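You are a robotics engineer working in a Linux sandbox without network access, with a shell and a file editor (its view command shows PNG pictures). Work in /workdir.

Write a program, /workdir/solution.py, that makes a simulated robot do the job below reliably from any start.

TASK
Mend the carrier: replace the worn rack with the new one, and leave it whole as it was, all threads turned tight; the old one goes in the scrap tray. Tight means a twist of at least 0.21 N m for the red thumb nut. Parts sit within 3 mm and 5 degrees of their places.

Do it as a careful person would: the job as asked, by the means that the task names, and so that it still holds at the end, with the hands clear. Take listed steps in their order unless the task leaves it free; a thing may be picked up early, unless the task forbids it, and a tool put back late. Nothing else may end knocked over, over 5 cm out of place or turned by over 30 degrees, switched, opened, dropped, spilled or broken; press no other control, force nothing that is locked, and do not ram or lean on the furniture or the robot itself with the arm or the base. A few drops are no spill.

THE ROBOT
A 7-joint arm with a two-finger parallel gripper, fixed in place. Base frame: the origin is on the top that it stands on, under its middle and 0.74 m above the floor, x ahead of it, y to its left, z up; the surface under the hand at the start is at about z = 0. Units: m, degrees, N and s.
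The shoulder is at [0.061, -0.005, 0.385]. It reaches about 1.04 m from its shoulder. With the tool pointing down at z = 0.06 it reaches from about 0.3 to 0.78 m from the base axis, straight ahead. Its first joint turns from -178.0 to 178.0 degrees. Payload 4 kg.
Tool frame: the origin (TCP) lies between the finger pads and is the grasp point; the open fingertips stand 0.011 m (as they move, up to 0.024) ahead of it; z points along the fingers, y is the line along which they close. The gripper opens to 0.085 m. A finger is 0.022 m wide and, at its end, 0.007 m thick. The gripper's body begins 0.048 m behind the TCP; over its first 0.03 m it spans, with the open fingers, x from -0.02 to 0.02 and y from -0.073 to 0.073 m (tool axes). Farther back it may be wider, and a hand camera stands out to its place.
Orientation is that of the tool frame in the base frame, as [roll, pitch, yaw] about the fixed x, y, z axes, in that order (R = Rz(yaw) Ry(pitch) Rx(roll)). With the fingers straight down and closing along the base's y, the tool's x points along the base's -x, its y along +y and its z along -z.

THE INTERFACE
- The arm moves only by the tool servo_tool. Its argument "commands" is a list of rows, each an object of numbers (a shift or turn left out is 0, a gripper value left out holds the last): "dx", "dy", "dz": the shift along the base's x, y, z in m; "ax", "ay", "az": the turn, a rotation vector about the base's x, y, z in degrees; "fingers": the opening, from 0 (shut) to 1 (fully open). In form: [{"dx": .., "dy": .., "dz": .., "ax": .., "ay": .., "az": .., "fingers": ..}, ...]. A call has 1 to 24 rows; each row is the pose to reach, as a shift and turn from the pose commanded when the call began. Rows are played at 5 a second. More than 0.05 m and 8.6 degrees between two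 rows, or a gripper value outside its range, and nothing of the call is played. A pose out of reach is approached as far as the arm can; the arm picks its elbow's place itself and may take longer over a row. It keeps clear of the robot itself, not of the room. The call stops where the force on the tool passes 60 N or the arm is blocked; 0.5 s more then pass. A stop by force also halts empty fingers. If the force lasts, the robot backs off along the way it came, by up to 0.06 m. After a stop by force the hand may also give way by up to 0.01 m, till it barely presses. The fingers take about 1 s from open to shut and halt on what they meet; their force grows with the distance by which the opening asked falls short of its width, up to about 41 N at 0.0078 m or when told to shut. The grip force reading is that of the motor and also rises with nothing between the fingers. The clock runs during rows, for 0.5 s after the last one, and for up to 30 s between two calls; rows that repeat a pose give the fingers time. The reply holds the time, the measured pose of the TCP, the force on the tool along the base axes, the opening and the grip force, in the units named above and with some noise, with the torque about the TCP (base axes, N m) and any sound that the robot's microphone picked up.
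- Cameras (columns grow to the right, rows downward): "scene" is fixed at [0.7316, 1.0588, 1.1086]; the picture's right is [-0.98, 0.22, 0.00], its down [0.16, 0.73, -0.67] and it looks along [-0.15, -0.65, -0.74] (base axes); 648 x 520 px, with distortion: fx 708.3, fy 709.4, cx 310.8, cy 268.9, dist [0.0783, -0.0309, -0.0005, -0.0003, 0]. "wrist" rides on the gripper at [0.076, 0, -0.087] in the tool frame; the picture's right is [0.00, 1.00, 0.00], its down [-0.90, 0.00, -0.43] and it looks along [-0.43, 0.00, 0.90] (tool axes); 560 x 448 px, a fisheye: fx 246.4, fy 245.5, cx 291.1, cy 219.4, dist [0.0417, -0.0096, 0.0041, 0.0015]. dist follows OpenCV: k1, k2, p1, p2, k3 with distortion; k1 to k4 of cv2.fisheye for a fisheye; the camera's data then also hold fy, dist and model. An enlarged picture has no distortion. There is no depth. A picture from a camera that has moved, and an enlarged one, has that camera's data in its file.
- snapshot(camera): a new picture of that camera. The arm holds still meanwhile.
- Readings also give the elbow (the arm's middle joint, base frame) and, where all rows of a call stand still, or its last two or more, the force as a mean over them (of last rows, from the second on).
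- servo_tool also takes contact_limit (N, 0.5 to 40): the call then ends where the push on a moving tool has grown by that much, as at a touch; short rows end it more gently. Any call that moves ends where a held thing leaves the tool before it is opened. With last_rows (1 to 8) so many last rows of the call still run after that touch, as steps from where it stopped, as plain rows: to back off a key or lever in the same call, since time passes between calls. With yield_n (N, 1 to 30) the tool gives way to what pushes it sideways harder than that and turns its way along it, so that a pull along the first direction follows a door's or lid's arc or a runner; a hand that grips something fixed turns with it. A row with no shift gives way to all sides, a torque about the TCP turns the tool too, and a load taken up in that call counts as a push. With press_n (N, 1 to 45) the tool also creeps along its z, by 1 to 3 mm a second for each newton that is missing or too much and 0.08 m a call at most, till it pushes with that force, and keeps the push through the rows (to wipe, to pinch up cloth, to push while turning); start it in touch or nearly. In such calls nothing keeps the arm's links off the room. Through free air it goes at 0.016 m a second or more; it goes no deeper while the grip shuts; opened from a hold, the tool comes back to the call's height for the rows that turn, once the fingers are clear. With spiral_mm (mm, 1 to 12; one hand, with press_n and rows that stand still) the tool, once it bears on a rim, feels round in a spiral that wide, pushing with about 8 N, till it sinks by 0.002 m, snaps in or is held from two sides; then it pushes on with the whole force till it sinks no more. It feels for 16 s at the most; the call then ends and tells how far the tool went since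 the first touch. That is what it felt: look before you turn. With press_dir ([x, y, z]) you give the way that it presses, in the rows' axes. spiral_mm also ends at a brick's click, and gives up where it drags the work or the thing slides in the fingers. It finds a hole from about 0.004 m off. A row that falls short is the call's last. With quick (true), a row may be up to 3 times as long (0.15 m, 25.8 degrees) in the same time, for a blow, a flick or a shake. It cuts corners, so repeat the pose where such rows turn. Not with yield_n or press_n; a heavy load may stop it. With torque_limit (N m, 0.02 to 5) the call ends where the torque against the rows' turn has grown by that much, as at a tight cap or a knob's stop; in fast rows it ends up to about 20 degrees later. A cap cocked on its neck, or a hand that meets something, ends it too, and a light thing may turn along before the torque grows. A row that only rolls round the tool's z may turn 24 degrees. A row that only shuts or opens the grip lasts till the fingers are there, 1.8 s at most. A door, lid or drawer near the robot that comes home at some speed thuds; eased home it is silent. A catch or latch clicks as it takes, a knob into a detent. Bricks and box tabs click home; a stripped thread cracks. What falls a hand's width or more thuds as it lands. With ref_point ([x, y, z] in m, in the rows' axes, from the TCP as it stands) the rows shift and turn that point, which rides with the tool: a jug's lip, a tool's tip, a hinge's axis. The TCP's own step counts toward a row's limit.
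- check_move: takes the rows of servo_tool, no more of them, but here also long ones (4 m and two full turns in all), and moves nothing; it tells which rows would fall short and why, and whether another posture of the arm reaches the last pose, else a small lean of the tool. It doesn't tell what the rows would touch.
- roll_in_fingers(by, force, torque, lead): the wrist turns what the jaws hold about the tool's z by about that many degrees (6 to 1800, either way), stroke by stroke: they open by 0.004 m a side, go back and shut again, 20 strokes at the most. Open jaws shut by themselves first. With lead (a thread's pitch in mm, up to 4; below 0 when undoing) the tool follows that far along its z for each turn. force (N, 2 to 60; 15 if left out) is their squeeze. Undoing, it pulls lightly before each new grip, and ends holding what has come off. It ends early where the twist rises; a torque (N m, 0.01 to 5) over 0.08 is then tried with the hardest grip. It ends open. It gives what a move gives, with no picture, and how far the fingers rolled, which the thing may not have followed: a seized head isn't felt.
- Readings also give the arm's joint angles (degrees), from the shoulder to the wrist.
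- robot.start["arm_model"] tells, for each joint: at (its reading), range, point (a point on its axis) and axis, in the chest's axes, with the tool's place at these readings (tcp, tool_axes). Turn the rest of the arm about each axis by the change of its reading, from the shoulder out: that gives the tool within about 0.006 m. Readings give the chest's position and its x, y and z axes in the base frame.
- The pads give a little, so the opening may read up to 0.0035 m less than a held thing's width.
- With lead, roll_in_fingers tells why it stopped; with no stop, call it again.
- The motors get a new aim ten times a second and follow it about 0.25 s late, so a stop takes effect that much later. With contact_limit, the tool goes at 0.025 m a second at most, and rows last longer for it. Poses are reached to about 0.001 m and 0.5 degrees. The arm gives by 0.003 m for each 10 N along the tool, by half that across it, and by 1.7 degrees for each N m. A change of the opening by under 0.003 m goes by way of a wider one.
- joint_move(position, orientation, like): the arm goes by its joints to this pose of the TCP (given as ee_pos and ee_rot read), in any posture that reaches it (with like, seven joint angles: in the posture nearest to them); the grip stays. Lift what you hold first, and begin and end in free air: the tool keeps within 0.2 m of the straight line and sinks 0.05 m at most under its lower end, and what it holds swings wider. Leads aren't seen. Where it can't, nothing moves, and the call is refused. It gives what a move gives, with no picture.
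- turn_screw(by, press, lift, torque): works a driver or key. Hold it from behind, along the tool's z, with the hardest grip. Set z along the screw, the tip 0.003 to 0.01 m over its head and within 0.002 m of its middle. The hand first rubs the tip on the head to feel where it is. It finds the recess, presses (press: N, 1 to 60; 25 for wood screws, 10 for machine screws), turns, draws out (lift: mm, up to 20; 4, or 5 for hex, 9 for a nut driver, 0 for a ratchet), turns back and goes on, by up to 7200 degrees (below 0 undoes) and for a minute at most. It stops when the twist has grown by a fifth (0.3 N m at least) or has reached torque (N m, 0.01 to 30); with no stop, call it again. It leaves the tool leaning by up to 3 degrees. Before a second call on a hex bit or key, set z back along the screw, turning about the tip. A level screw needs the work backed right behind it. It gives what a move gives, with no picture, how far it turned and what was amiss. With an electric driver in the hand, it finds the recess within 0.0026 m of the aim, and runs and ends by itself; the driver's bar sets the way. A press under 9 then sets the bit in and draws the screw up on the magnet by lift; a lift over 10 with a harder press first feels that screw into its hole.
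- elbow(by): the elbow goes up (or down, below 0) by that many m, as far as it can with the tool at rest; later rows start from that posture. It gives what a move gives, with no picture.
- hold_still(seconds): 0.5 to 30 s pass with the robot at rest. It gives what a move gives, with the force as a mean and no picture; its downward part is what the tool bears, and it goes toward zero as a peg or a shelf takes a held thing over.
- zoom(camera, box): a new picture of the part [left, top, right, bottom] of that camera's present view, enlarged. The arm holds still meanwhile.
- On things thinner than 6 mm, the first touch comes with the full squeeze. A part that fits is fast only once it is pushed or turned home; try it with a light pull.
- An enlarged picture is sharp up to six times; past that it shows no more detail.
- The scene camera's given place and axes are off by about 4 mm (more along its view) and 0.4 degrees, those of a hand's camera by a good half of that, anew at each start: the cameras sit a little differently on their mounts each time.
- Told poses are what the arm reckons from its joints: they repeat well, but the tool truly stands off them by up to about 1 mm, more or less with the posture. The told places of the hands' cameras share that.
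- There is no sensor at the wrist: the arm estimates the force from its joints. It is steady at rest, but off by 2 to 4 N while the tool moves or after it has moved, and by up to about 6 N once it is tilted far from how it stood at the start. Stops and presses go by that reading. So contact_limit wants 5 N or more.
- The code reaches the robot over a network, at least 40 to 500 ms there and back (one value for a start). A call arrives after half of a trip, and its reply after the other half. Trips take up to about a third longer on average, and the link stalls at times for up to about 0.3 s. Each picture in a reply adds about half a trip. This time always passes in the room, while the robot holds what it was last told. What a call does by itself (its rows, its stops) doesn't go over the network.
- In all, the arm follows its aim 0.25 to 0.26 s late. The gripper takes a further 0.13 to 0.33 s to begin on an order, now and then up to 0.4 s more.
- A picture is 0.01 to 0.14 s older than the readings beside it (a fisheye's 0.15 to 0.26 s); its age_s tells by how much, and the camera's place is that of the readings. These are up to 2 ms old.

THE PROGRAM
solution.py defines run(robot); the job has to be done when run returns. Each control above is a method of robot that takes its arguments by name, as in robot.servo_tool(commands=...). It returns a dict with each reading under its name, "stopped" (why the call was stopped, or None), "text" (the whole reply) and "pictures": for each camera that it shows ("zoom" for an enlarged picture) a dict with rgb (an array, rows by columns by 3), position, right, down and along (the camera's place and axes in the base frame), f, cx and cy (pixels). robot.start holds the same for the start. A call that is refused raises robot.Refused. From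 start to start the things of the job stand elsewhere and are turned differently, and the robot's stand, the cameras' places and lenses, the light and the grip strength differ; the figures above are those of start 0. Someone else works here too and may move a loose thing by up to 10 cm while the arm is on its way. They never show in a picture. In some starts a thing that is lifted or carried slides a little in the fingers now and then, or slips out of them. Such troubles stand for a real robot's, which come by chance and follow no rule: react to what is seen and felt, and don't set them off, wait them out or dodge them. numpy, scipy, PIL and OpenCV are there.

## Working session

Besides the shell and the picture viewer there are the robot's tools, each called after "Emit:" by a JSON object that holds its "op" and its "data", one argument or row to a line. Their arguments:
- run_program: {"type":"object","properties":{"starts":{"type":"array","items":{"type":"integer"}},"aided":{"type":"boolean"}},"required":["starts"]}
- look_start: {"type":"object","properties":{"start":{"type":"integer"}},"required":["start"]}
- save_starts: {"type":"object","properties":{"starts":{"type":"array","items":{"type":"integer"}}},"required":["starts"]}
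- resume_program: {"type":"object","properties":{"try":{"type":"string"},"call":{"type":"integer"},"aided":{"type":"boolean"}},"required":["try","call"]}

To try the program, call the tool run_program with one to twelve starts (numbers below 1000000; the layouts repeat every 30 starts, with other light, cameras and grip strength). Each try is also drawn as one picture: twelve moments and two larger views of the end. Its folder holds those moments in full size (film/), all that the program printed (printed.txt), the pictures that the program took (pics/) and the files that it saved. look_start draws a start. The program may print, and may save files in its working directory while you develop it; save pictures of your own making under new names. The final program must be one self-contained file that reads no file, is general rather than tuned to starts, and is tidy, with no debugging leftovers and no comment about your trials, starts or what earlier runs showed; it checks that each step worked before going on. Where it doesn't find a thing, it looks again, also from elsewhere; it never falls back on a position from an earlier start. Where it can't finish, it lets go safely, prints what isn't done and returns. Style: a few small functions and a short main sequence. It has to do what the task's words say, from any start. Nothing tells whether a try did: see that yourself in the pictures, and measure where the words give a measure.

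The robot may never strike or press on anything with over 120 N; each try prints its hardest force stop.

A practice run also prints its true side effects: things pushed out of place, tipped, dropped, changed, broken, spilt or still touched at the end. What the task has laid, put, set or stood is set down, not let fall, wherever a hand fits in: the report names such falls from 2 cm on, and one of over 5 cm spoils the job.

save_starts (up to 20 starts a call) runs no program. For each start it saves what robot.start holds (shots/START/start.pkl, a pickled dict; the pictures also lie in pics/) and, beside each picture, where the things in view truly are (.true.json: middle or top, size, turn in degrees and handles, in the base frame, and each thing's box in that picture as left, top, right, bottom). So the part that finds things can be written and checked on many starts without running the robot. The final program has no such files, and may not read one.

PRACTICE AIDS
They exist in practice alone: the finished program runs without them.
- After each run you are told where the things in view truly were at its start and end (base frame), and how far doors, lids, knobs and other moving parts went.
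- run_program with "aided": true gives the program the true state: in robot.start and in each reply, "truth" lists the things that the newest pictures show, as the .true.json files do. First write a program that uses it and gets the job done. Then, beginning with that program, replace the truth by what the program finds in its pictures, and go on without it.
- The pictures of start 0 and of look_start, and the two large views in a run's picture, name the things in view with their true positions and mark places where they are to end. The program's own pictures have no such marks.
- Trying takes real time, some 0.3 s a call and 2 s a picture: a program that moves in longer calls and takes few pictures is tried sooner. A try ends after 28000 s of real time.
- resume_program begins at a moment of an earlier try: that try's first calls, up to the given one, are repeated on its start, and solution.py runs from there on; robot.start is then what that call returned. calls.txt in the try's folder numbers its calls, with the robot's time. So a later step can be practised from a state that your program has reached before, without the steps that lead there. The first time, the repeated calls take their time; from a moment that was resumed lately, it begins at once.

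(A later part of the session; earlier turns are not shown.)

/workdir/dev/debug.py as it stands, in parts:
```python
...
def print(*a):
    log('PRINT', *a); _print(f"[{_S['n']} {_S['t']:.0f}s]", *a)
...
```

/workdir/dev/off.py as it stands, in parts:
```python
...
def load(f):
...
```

```bash
cd /workdir && sed -n 800,1200p dev/sol.py; cat dev/ed.py dev/build.sh dev/x3.py dev/debug.py dev/lg.sh dev/sm.sh
```

```text
def close_on(job, thing, choices):
    """Come down round the thing and shut the fingers."""
    hand, opening = job.hand, thing.kind.width + SLACK
    tool, _ = best_grip(job, thing, thing.pose, choices)
    log('grip', thing.name, show(np.linalg.inv(thing.pose) @ tool), round(_ * 1000, 1))  # DEBUG
    hand.travel(moved(tool, 0.045 * Z), opening=opening)
    if hand.lower(tool[2, 3]) and hand.pose[2, 3] > tool[2, 3] + 0.002:
        thing.snag = thing.pose
        raise Mishap(f"the fingers met something on the way to {thing.name}")
    hand.move(tool)
    hand.grip(0)
    if not hand.holds(thing.kind):
        hand.grip(opening)
        raise Mishap(f"the fingers missed {thing.name}")


def pick_up(job, thing, choices=None):
    """Grip a thing as it lies and lift it, drawing it out first if it lies under the robot's plate."""
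    hand = job.hand
    close_on(job, thing, choices)
    note_hold(job, thing.kind, thing.pose)
    job.held[1, 3] = 0  # the pads have centred it
    away = turn(bearing(thing.pose) * Z) @ X
    out = next(d for d in np.arange(0, 0.5, 0.01) if off_plate(thing.kind.bulk(thing.pose) + d * away) > 0.015)
    if out:
        hand.move(moved(hand.aim, 0.01 * Z))
        hand.move(moved(hand.aim, out * away), pace=0.015)
    hand.rise(pace=0.008 if thing.on_carrier() else 0.025)


def let_go(job, thing, pose):
    """Open the fingers and draw the hand back."""
    hand = job.hand
    hand.grip(thing.kind.width + 0.012)
    thing.pose, job.held, hand.cruise = pose, None, CARRY_HEIGHT
    if hand.aim[2, 2] > -0.9:
        hand.move(hand.aim @ pose_at(-0.05 * Z), pace=0.006)
    hand.rise()


def put_down(job, thing, place):
    """Set the held thing down level at this place."""
    hand = job.hand
    hand.travel(at_height(place @ np.linalg.inv(job.held), hand.cruise))
    check_hold(job, thing)
    tool = place @ np.linalg.inv(job.held)
    hand.move(moved(tool, 0.045 * Z), pace=0.025)
    if not hand.lower(tool[2, 3] - 0.008) or hand.pose[2, 3] > tool[2, 3] + 0.008:
        raise Mishap(f"{thing.name} did not come to rest")
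    log('put down', (hand.pose[2, 3] - tool[2, 3]) * 1000)  # DEBUG
    let_go(job, thing, place)


def set_aside(job, thing):
    put_down(job, thing, free_place(job, thing, lambda place: place @ np.linalg.inv(job.held)))


def tip_over(job, thing):
    """Turn a fallen part toward its foot: set it down leaning past its balance."""
    hand, spin = job.hand, np.clip(thing.kind.roll, -90, 90)

    def over(place, z):
        return hand_over(pose_at(place[:3, 3], bearing(place) + spin), z)

    pick_up(job, thing)
    place = free_place(job, thing, lambda place: leaning(over(place, 0.03), 55))
    hand.cruise += 0.025
    hand.travel(over(place, hand.cruise))
    hand.travel(leaning(over(place, 0.06), 55))
    if not hand.lower(0.012, 12) or hand.pose[2, 3] > 0.048:
        raise Mishap(f"{thing.name} did not come to rest")
    hand.move(moved(hand.aim, 0.002 * Z))
    let_go(job, thing, pose_at(place[:3, 3], bearing(place) + spin))
    hand.rise(CARRY_HEIGHT + 0.025)
    hand.move(plumb(hand.aim))
    hand.straighten()


def hemmed_in(job, thing):
    """Whether a thing lies on the bench with no room for the fingers beside it."""
    snagged = thing.snag is not None and apart(thing.snag, thing.pose) < 0.004
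    apart_from_others = job.room(thing, thing.pose[None, :3, 3] + 0.01 * Z) > 0
    return not thing.on_carrier() and (snagged or apart_from_others and best_grip(job, thing, thing.pose, None)[1] < 0.001)


def drag_clear(job, thing):
    """Press the shut fingertips on a thing and slide it to where they have room beside it."""
    def merit(shift):
        way = [job.room(thing, body + part * shift) for part in (0.3, 0.6, 1)]
        room = best_grip(job, thing, moved(thing.pose, shift), None)[1]
        return min(room, 0.025) + 3 * min(*way, 0) - 0.1 * np.linalg.norm(shift) - 0.001 * lean_needed(moved(top, shift))

    hand, body, level = job.hand, thing.kind.bulk(thing.pose), pose_at(thing.pose[:3, 3], yaw_of(thing.pose))
    top = hand_over(level, thing.kind.height + 0.04)
    shift = max((length * level[:3, :3] @ way for length, way in product((0.025, 0.05, 0.1), spokes(8))), key=merit)
    log('DRAG', thing.name, shift * 1000)  # DEBUG
    hand.travel(leaning(top, max(lean_needed(top), lean_needed(moved(top, shift - 0.04 * Z)))), opening=0)
    if hand.lower(0.032):
        hand.move(moved(hand.aim, -0.002 * Z))
        hand.move(moved(hand.aim, shift), pace=0.005, settle=1)
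    thing.snag = None
    hand.rise()


def take(job, thing, first_choice=None):
    """Get a part into the hand, from its stud or from wherever it lies."""
    for attempt in range(6):
        if not thing.on_stud():
            locate(job, thing)
        if thing.kind is NUT and thing.on_stud():
            return unscrew(job, thing)
        if attempt < 2 and hemmed_in(job, thing):
            drag_clear(job, thing)
        elif thing.kind is not thing.upright:
            tip_over(job, thing)
        else:
            return pick_up(job, thing, None if first_choice is None else [first_choice] + grips(thing.kind))
    raise Mishap(f"{thing.name} will not lie on its foot")


def lower_onto_stud(job, thing, seat):
    """Line the held part up over its seat and lower it, trying a little to each side if it catches."""
    hand = job.hand
    for x, y, spin in NUDGES:
        aim = seat @ pose_at([x, y, 0], spin)
        hand.travel(at_height(aim, STUD_TOP + 0.017) @ np.linalg.inv(job.held))
        check_hold(job, thing)
        hand.hone(at_height(aim, STUD_TOP + 0.004) @ np.linalg.inv(job.held))
        log('align', show(np.linalg.inv(aim) @ hand.pose @ job.held))  # DEBUG
        bottom = (aim @ np.linalg.inv(job.held))[2, 3]
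        touched = hand.lower(bottom - 0.005, 8)
        log('lowered', touched, (hand.pose[2, 3] - bottom) * 1000, show(np.linalg.inv(aim) @ hand.pose @ job.held))  # DEBUG
        if touched and abs(hand.pose[2, 3] - bottom) < 0.0025:
            return
        hand.rise(pace=0.008)
    raise Mishap(f"{thing.name} does not go down onto its seat")


# ---------------------------------------------------------------- screwing

def stroke(hand, nut, way):
    """Take a new grip on a nut on its stud, and turn it: way is 1 to undo and -1 to do up."""
    hand.grip(NUT.width + 0.012)
    start = hand_over(pose_at(nut.pose[:3, 3], bearing(hand.aim) - way * STROKE / 2))
    hand.play(hand.roll(-way * STROKE / 2) + [start] * 2, opening=0, row=-1)
    if not hand.holds(NUT):
        raise Mishap(f"the fingers missed {nut.name}")
    hand.play(hand.roll(way * STROKE / 2))
    nut.pose = at_height(nut.seat, min(nut.pose[2, 3] + way * PITCH * STROKE / 360, THREAD_END))


def comes_free(hand):
    """Whether the gripped nut follows a light pull."""
    before, height = hand.aim, hand.pose[2, 3]
    hand.move(at_height(before, height + 0.003), settle=2)
    if hand.pose[2, 3] > height + 0.0018 and hand.holds(NUT):
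        return True
    hand.move(before)
    return False


def unscrew(job, nut):
    """Undo a nut and lift it off."""
    hand = job.hand
    nut.pose = at_height(nut.seat, nut.pose[2, 3])
    close_on(job, nut, [hand_over(ORIGIN)])
    for _ in range(14):
        stroke(hand, nut, 1)
        if nut.pose[2, 3] > THREAD_END - 0.0005 and comes_free(hand):
            job.held = hand_over(ORIGIN)
            return hand.rise(pace=0.01)
    raise Mishap(f"{nut.name} does not come off")


def sight_height(hand, nut):
    """Let go of a nut on its stud and measure how high it stands."""
    hand.grip(NUT.width + 0.012)
    poses = hand.roll(0)
    hand.play(poses + poses[-1:] * 2)
    seen = sight_nut(hand, nut.pose)
    ray = placed(seen, NUT.height * Z) - placed(hand.pose, hand.lens["position"])
    height = seen[2, 3] + ray[2] * ((nut.seat - seen)[:2, 3] @ ray[:2]) / (ray[:2] @ ray[:2])
    log('nut height', show(seen), 'expected', show(nut.pose), 'height', round(height * 1000, 2))  # DEBUG
    return height


def run_down(job, nut):
    """Start the held nut on the end of its stud and turn it down till it is nearly home."""
    hand = job.hand
    nut.pose, job.held, hand.cruise = at_height(nut.seat, THREAD_END - PITCH * STROKE / 360), None, CARRY_HEIGHT
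    hand.move(at_height(hand.aim, hand.pose[2, 3] - 0.001))
    hand.play(hand.roll(STROKE / 2))
    hand.play(hand.roll(-STROKE / 2))
    while nut.pose[2, 3] > NUT_SEAT + 0.0015:
        stroke(hand, nut, -1)
    if sight_height(hand, nut) > nut.pose[2, 3] + 0.003:
        nut.pose = at_height(nut.seat, THREAD_END)
        raise Mishap(f"{nut.name} has not taken the thread")


def tighten(hand, nut):
    for _ in range(3):
        hand.grip(0)
        hand.call("roll_in_fingers", by=720, lead=1000 * PITCH, torque=TIGHT)
        if "rose to the torque" in hand.reply["text"]:
            nut.pose = nut.seat
            if sight_height(hand, nut) > NUT_SEAT + 0.002:
                raise Mishap(f"{nut.name} has jammed short of its seat")
            return hand.rise()
    raise Mishap(f"{nut.name} does not get tight")


# ---------------------------------------------------------------- the steps

def bring_near(job, rack):
    """See that the rack lies where the hand can take it upright."""
    locate(job, rack)
    if lean_needed(hand_over(rack.pose, offset=TOOTH_X)):
        take(job, rack)
        set_aside(job, rack)


def take_off(job, part):
    if part.on_carrier():
        take(job, part)
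        set_aside(job, part)


def scrap(job, rack):
    """Lay the rack in the tray, gripped so that the arm reaches there."""
    locate(job, job.tray)
    side = -1 if radius(job.tray.pose) > 0.5 else 1
    place = at_height(facing(job.tray.pose, yaw_of(job.carrier), 180), TRAY_FLOOR) @ pose_at(0.012 * side * X)
    lean = 1.3 * lean_needed(hand_over(place, offset=side * TOOTH_X))
    take(job, rack, hand_over(ORIGIN, offset=side * TOOTH_X, pitch=lean))
    put_down(job, rack, place)
    locate(job, job.tray)
    locate(job, rack)
    extent = np.abs(rack.kind.bulk(np.linalg.inv(job.tray.pose) @ rack.pose)).max(0)
    log('in tray', extent)  # DEBUG
    if np.any(extent > [TRAY.length / 2, TRAY.width / 2, TRAY.height + 0.015]):
        raise Mishap(f"{rack.name} is not in the tray")


def put_on(job, part):
    take(job, part)
    lower_onto_stud(job, part, part.seat)
    let_go(job, part, part.seat)


def screw_on(job, nut):
    take(job, nut)
    lower_onto_stud(job, nut, at_height(nut.seat, THREAD_END))
    run_down(job, nut)
    tighten(job.hand, nut)


def make_safe(job, thing):
    """After a mishap: set down what is still held, or else open the fingers; returns whether the thing was lost."""
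    hand, lost = job.hand, job.held is not None and not job.hand.holds(thing.kind)
    if job.held is not None and not lost:
        hand.rise(pace=0.015)
        hand.straighten()
        set_aside(job, thing)
        return False
    if lost:
        thing.pose, job.held = pose_at([*(hand.pose @ job.held)[:2, 3], 0], yaw_of(job.carrier)), None
    if hand.reply["finger_force"] > 5:
        hand.grip(thing.kind.width + 0.016)
    hand.cruise = CARRY_HEIGHT
    hand.rise(CARRY_HEIGHT + 0.03 * lost, pace=0.015)
    return lost


def persist(job, step, thing):
    """Do a step with a thing, starting it anew after a mishap; returns whether it got done."""
    lost = False
    for attempt in range(ATTEMPTS):
        try:
            if attempt:
                lost = make_safe(job, thing) or lost
            job.hand.straighten()
            if lost:
                locate(job, thing)
                lost = False
            log('STEP', step.__name__, thing.name, attempt)  # DEBUG
            step(job, thing)
            return True
        except Mishap as why:
            print("Amiss:", why)
    return False


def plan(job):
    steps = [(find_carrier, job.worn), (locate, job.tray), (bring_near, job.new)]
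    steps += [(take_off, part) for pair in zip(job.nuts, job.blocks) for part in pair]
    steps += [(scrap, job.worn)] + [(put_on, part) for part in (job.new, *job.blocks)]
    return steps + [(screw_on, nut) for nut in job.nuts]


def run(robot):
    job = Job(robot)
    steps = plan(job)
    while steps and persist(job, *steps[0]):
        steps.pop(0)
    try:
        if steps:
            make_safe(job, steps[0][1])
        job.hand.rise(0.2)
    except Mishap as why:
        print("The hand could not be cleared:", why)
    for step, thing in steps:
        print(f"Not done: {step.__name__.replace('_', ' ')}, {thing.name}")
    if not steps:
        print("The carrier is mended.")
s=open('/workdir/dev/sol.py').read()
def rep(a,b):
    global s
    assert s.count(a)==1,(s.count(a),a)
    s=s.replace(a,b,1)
def cut(a,b,new):
    global s
    assert s.count(a)==1,(s.count(a),a)
    i=s.index(a); j=s.index(b,i+1) if b else len(s)
    s=s[:i]+new+s[j:]
def save(): open('/workdir/dev/sol.py','w').write(s)
cd /workdir; cat dev/sol.py dev/debug.py $1 > solution.py; python3 -c "import solution" && rm -rf __pycache__

# ---- test: let things fall out of the fingers at random while they are carried sideways
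_rng = np.random.default_rng(0)
_left = {'n': 4}
_Job = Job
class Job(_Job):
    def __init__(self, robot):
        super().__init__(robot)
        _S['job'] = self
        _S['rng'] = np.random.default_rng(int(abs(robot.start['pictures']['scene']['f']) * 1000) % 100000)
_play = Hand.play
def play(self, poses, opening=None, row=0, **limits):
    job, rng = _S['job'], _S['rng']
    if job.held is not None and opening is None and not limits and len(poses) > 3 and apart(poses[-1], self.aim) > 0.06 and _left['n'] and rng.random() < 0.3:
        _left['n'] -= 1
        k = int(rng.integers(0, len(poses) - 2))
        log('PRINT INJECT drop', k, len(poses))
        _play(self, poses[:k + 3], 0.085, k)
        _play(self, [self.aim], 0)
        raise Mishap('injected drop')
    return _play(self, poses, opening, row, **limits)
Hand.play = play


# ======== development wrapper
import pickle as _pk, time as _time
np.set_printoptions(precision=4, suppress=True, linewidth=250)
_S = {'n': 0, 't': 0.0, 'truth': None, 'fit': 0}
_print = print
def log(*a):
    with open('log.txt', 'a') as f: _print(f"[{_S['n']} {_S['t']:.0f}s]", *a, file=f)
def print(*a):
    log('PRINT', *a); _print(f"[{_S['n']} {_S['t']:.0f}s]", *a)
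def show(p):
    if p is None: return 'None'
    return f"({p[0,3]*1000:.1f},{p[1,3]*1000:.1f},{p[2,3]*1000:.1f}|" + ','.join(f'{a:.2f}' for a in Rotation.from_matrix(p[:3,:3]).as_euler('xyz',degrees=True)) + ')'
def log_save(name, data): _pk.dump(data, open(f"{name}.pkl", 'wb'))
def log_fit(pic, kind, pose, pixels, agrees, change):
    _S['fit'] += 1
    names = {'red': 'red thumb nut' if kind.length < .1 else 'scrap tray', 'green': 'green end block', 'white': 'rack', 'yellow': 'worn rack'}
    tr = ''
    c = placed(pose, kind.height / 2 * Z)
    ts = [t for t in (_S['truth'] or []) if t['name'] == names[kind.tint]]
    if ts:
        t = min(ts, key=lambda t: np.linalg.norm(np.array(t['centre']) - c))
        tr = f"ERR {np.round((c - t['centre']) * 1000, 1)} yaw {wrapped(yaw_of(pose) - t['yaw'], kind.period):.1f} tilt {t['tilt']}"
    log(f"fit{_S['fit']}", kind.tint, kind.roll, kind.pitch, show(pose), f'q={np.mean(agrees):.2f} n={len(agrees)}', tr)
    im = pic['rgb'][:, :, ::-1].copy()
    for p, g in zip(pixels, agrees): cv2.circle(im, tuple(np.round(p * 16).astype(int)), 16, (255, 0, 0) if g else (0, 0, 255), -1, cv2.LINE_AA, 4)
    cv2.imwrite(f"fit{_S['fit']:03d}_{_S['n']}.jpg", im)
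    _pk.dump(({k: v for k, v in pic.items() if k != 'rgb'}, kind.tint, kind.length, pose, ts, kind.roll), open(f"fit{_S['fit']:03d}_{_S['n']}.pkl", 'wb'))
class _Proxy:
    def __init__(s, robot): s._r = robot; s.start = robot.start; s.Refused = robot.Refused
    def __getattr__(s, name):
        def call(**kw):
            r = getattr(s._r, name)(**kw); _S['n'] += 1
            if r.get('pictures'): _S['truth'] = r.get('truth')
            if 'ee_pos' in r:
                _S['t'] = r['time']
                skip = ('elbow', 'chest', 'joints allow', 'time')
                txt = '|'.join(l for l in r['text'].split('\n') if not l.startswith(skip))
                for a, b in [('ee_', ''), ('joint angles', 'q'), ('ft_force', 'F'), ('finger_force', 'ff'), ('opening', 'op'), ('mean force', 'MF'), ('torque:', 'T:'), (', ', ','), (': ', ':'), ("; the commanded pose now lies on the row's line,as far along as the tool got", '')]: txt = txt.replace(a, b)
                log('##', name[:5], len(kw.get('commands', [])), txt)
            return r
        return call
_run = run
def run(robot): _run(_Proxy(robot))
# usage: lg.sh run from to [width]
awk -F'[][ ]' -v a=$2 -v b=$3 '$2>=a && $2<=b' runs/$1/log.txt | sed 's/|T:[^|]*//; s/|MF:[^|]*//; s/## //; s/the force on the tool changed.*/TOUCH/; s/; the commanded pose.*//' | cut -c1-${4:-200}
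# summary of a run: sm.sh 015
for d in runs/$1_start*; do echo "== $d"; grep "PRINT" $d/log.txt | sed 's/PRINT //; s/; the commanded.*//' | cut -c1-140 | head -${2:-12}; done
```

```bash
cd /workdir && ls shots | tr '\n' ' '; ls dev; python3 - <<'E'
import json,glob,numpy as np
for s in range(30):
    T={}
    for f in sorted(glob.glob(f'shots/{s}/pics/*.true.json')):
        d=json.load(open(f))
        for t in (d if isinstance(d,list) else d.get('things',d)):
            T.setdefault(t['name'],t)
    if s==0: print(T.keys()); print(T['scrap tray'])
    c=T['worn rack']; y=np.radians(c['yaw']); ax=np.array([np.cos(y),np.sin(y)]); 
    if ax@np.array(c['centre'][:2])<0: ax=-ax
    n=np.array([-ax[1],ax[0]])
    out=f"{s} car {np.round(c['centre'][:2],2)} yaw {np.degrees(np.arctan2(ax[1],ax[0])):.0f}"
    for k,t in T.items():
        if k in('scrap tray','rack') or 'leaf' in k or 'sheet' in k or 'manual' in k:
            d=np.array(t['centre'][:2])-c['centre'][:2]
            out+=f" | {k[:7]} {np.round(t['centre'][:2],2)} rel {d@ax:.2f},{d@n:.2f}"
    print(out)
E
```

```text
0 1 10 11 12 13 14 15 16 17 18 19 2 20 21 22 23 24 25 26 27 28 29 3 30 31 32 33 34 35 36 37 38 39 4 5 6 7 8 9 a.png
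base.py
build.sh
cam.py
debug.py
ed.py
lg.sh
m0.png
m12.png
m18.png
m24.png
m6.png
margins.py
mont.py
off.py
show.py
show2.py
sm.sh
sol.py
sol_v1.py
sol_v2.py
sol_v3.py
sol_v4.py
t.py
vis.py
w0.png
w12.png
w18.png
w24.png
w6.png
x1.py
x2.py
x3.py
x4.py
dict_keys(['rack', 'green end block', 'red thumb nut', 'worn rack', 'mend scrap'])Traceback (most recent call last):
  File "<stdin>", line 8, in <module>
KeyError: 'scrap tray'
```

View /workdir/start0/pics/000_scene.png

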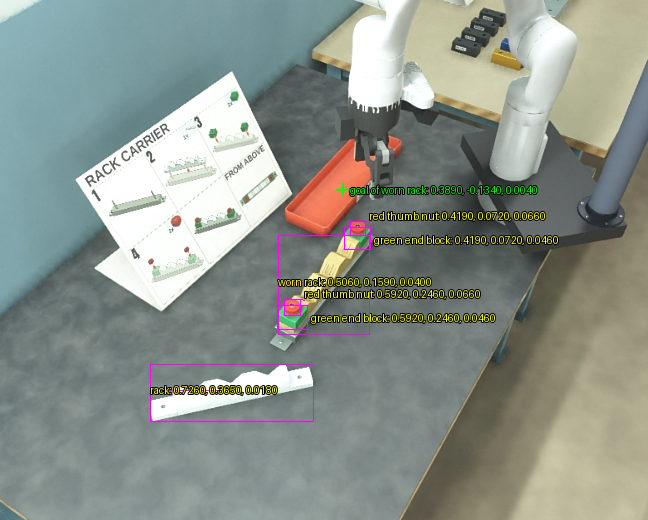

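```bash
cd /workdir && python3 - <<'E'
import json,glob,numpy as np
for s in range(30):
    T={}
    for f in sorted(glob.glob(f'shots/{s}/pics/*.true.json')):
        d=json.load(open(f))
        for t in (d if isinstance(d,list) else d.get('things',d)):
            T.setdefault(t['name'],t)
    if s==0: print(T['mend scrap'])
    c=T['worn rack']; y=np.radians(c['yaw']); ax=np.array([np.cos(y),np.sin(y)]); 
    if ax@np.array(c['centre'][:2])<0: ax=-ax
    n=np.array([-ax[1],ax[0]])
    out=f"{s} car {np.round(c['centre'][:2],2)} yaw {np.degrees(np.arctan2(ax[1],ax[0])):.0f} robot rel {-np.array(c['centre'][:2])@ax:.2f},{-np.array(c['centre'][:2])@n:.2f}"
    for k,t in T.items():
        if k in('mend scrap','rack'):
            p=t.get('centre') or t.get('goal') or t.get('position') or t.get('place')
            d=np.array(p[:2])-c['centre'][:2]
            out+=f" | {k[:7]} {np.round(p[:2],2)} rel {d@ax:.2f},{d@n:.2f}"
    print(out)
E
```

```text
{'name': 'mend scrap', 'top': [0.389, -0.134, 0.004], 'size': [0.344, 0.104], 'yaw': -135.0}Traceback (most recent call last):
  File "<stdin>", line 16, in <module>
TypeError: 'NoneType' object is not subscriptable
```

```bash
cd /workdir && python3 - <<'E'
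import json,glob,numpy as np
for s in range(30):
    T={}
    for f in sorted(glob.glob(f'shots/{s}/pics/*.true.json')):
        d=json.load(open(f))
        for t in (d if isinstance(d,list) else d.get('things',d)):
            T.setdefault(t['name'],t)
    c=T['worn rack']; y=np.radians(c['yaw']); ax=np.array([np.cos(y),np.sin(y)]); 
    if ax@np.array(c['centre'][:2])<0: ax=-ax
    n=np.array([-ax[1],ax[0]])
    out=f"{s} car {np.round(c['centre'][:2],2)} yaw {np.degrees(np.arctan2(ax[1],ax[0])):.0f} robot rel {-np.array(c['centre'][:2])@ax:.2f},{-np.array(c['centre'][:2])@n:.2f}"
    for k,t in T.items():
        if k in('mend scrap','rack'):
            p=t.get('centre') or t.get('top')
            d=np.array(p[:2])-c['centre'][:2]
            out+=f" | {k[:7]} {np.round(p[:2],2)} rel {d@ax:.2f},{d@n:.2f}"
    print(out)
E
```

```text
0 car [0.51 0.16] yaw 45 robot rel -0.47,0.25 | rack [0.73 0.36] rel 0.30,-0.01 | mend sc [ 0.39 -0.13] rel -0.29,-0.12
1 car [0.4  0.19] yaw 45 robot rel -0.42,0.15 | rack [0.62 0.46] rel 0.34,0.03 | mend sc [ 0.28 -0.1 ] rel -0.29,-0.12
2 car [0.44 0.23] yaw 45 robot rel -0.47,0.14 | rack [0.64 0.22] rel 0.14,-0.15 | mend sc [ 0.32 -0.06] rel -0.29,-0.13
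3 car [0.51 0.23] yaw 45 robot rel -0.52,0.20 | rack [0.79 0.36] rel 0.29,-0.11 | mend sc [ 0.39 -0.06] rel -0.29,-0.13
4 car [0.4  0.19] yaw 45 robot rel -0.42,0.15 | rack [0.62 0.37] rel 0.28,-0.03 | mend sc [ 0.28 -0.1 ] rel -0.29,-0.12
5 car [0.51 0.23] yaw 45 robot rel -0.52,0.20 | rack [0.43 0.39] rel 0.06,0.17 | mend sc [ 0.39 -0.06] rel -0.29,-0.13
6 car [0.4  0.19] yaw 45 robot rel -0.42,0.15 | rack [0.71 0.31] rel 0.30,-0.14 | mend sc [ 0.28 -0.1 ] rel -0.29,-0.12
7 car [0.43 0.24] yaw 0 robot rel -0.43,-0.24 | rack [0.1  0.43] rel -0.33,0.19 | mend sc [0.72 0.37] rel 0.29,0.12
8 car [0.43 0.24] yaw 0 robot rel -0.43,-0.24 | rack [0.12 0.36] rel -0.31,0.12 | mend sc [0.72 0.37] rel 0.29,0.12
9 car [0.51 0.16] yaw 45 robot rel -0.47,0.25 | rack [0.72 0.2 ] rel 0.18,-0.13 | mend sc [ 0.39 -0.13] rel -0.29,-0.12
10 car [0.43 0.24] yaw 0 robot rel -0.43,-0.24 | rack [0.08 0.35] rel -0.35,0.10 | mend sc [0.72 0.37] rel 0.29,0.12
11 car [0.4  0.12] yaw 45 robot rel -0.37,0.20 | rack [0.67 0.34] rel 0.35,-0.03 | mend sc [ 0.28 -0.17] rel -0.29,-0.13
12 car [0.4  0.19] yaw 45 robot rel -0.42,0.15 | rack [0.54 0.15] rel 0.07,-0.13 | mend sc [ 0.28 -0.1 ] rel -0.29,-0.12
13 car [0.51 0.23] yaw 45 robot rel -0.52,0.20 | rack [0.62 0.18] rel 0.04,-0.12 | mend sc [ 0.39 -0.06] rel -0.29,-0.13
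14 car [0.54 0.19] yaw 45 robot rel -0.52,0.25 | rack [0.81 0.28] rel 0.25,-0.13 | mend sc [ 0.42 -0.1 ] rel -0.29,-0.12
15 car [0.43 0.24] yaw 0 robot rel -0.43,-0.24 | rack [0.05 0.35] rel -0.38,0.10 | mend sc [0.72 0.37] rel 0.29,0.12
16 car [0.4  0.12] yaw 45 robot rel -0.37,0.20 | rack [0.66 0.28] rel 0.29,-0.07 | mend sc [ 0.28 -0.17] rel -0.29,-0.13
17 car [0.51 0.23] yaw 45 robot rel -0.52,0.20 | rack [0.66 0.43] rel 0.25,0.04 | mend sc [ 0.39 -0.06] rel -0.29,-0.13
18 car [0.43 0.24] yaw 0 robot rel -0.43,-0.24 | rack [0.06 0.28] rel -0.38,0.04 | mend sc [0.72 0.37] rel 0.29,0.12
19 car [0.43 0.24] yaw 0 robot rel -0.43,-0.24 | rack [0.12 0.45] rel -0.32,0.21 | mend sc [0.72 0.37] rel 0.29,0.12
20 car [0.43 0.24] yaw 0 robot rel -0.43,-0.24 | rack [0.04 0.44] rel -0.39,0.19 | mend sc [0.72 0.37] rel 0.29,0.12
21 car [0.44 0.16] yaw 45 robot rel -0.42,0.20 | rack [0.62 0.42] rel 0.31,0.06 | mend sc [ 0.32 -0.13] rel -0.29,-0.12
22 car [0.44 0.23] yaw 45 robot rel -0.47,0.14 | rack [0.73 0.43] rel 0.35,-0.07 | mend sc [ 0.32 -0.06] rel -0.29,-0.13
23 car [0.4  0.19] yaw 45 robot rel -0.42,0.15 | rack [0.58 0.15] rel 0.09,-0.16 | mend sc [ 0.28 -0.1 ] rel -0.29,-0.12
24 car [0.44 0.16] yaw 45 robot rel -0.42,0.20 | rack [0.73 0.35] rel 0.34,-0.08 | mend sc [ 0.32 -0.13] rel -0.29,-0.12
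25 car [0.51 0.16] yaw 45 robot rel -0.47,0.25 | rack [0.63 0.13] rel 0.07,-0.11 | mend sc [ 0.39 -0.13] rel -0.29,-0.12
26 car [0.4  0.19] yaw 45 robot rel -0.42,0.15 | rack [0.52 0.47] rel 0.28,0.11 | mend sc [ 0.28 -0.1 ] rel -0.29,-0.12
27 car [0.43 0.24] yaw 0 robot rel -0.43,-0.24 | rack [0.02 0.38] rel -0.41,0.14 | mend sc [0.72 0.37] rel 0.29,0.12
28 car [0.4  0.19] yaw 45 robot rel -0.42,0.15 | rack [0.59 0.36] rel 0.25,-0.02 | mend sc [ 0.28 -0.1 ] rel -0.29,-0.12
29 car [0.47 0.19] yaw 45 robot rel -0.47,0.20 | rack [0.7  0.48] rel 0.36,0.04 | mend sc [ 0.35 -0.1 ] rel -0.29,-0.13
```

```bash
cd /workdir && ls runs/018_start21 | grep -v '^fit' | head -20; ls runs | grep -v _start; grep -rl "0.265" runs/018_start21/*.txt runs/018_start21/*.json shots/21 2>/dev/null | head; python3 - <<'E'
import cv2,numpy as np,glob
ims=[cv2.imread(glob.glob(f'/workdir/shots/{s}/pics/*scene.png')[0]) for s in (7,10,21,13)]
cv2.imwrite('/workdir/dev/m_back.png',np.vstack([np.hstack(ims[:2]),np.hstack(ims[2:])]))
E
```

```text
calls.txt
film
film.png
log.txt
pics
printed.txt
solution.py
runs/018_start21/calls.txt
shots/21/start.pkl
```

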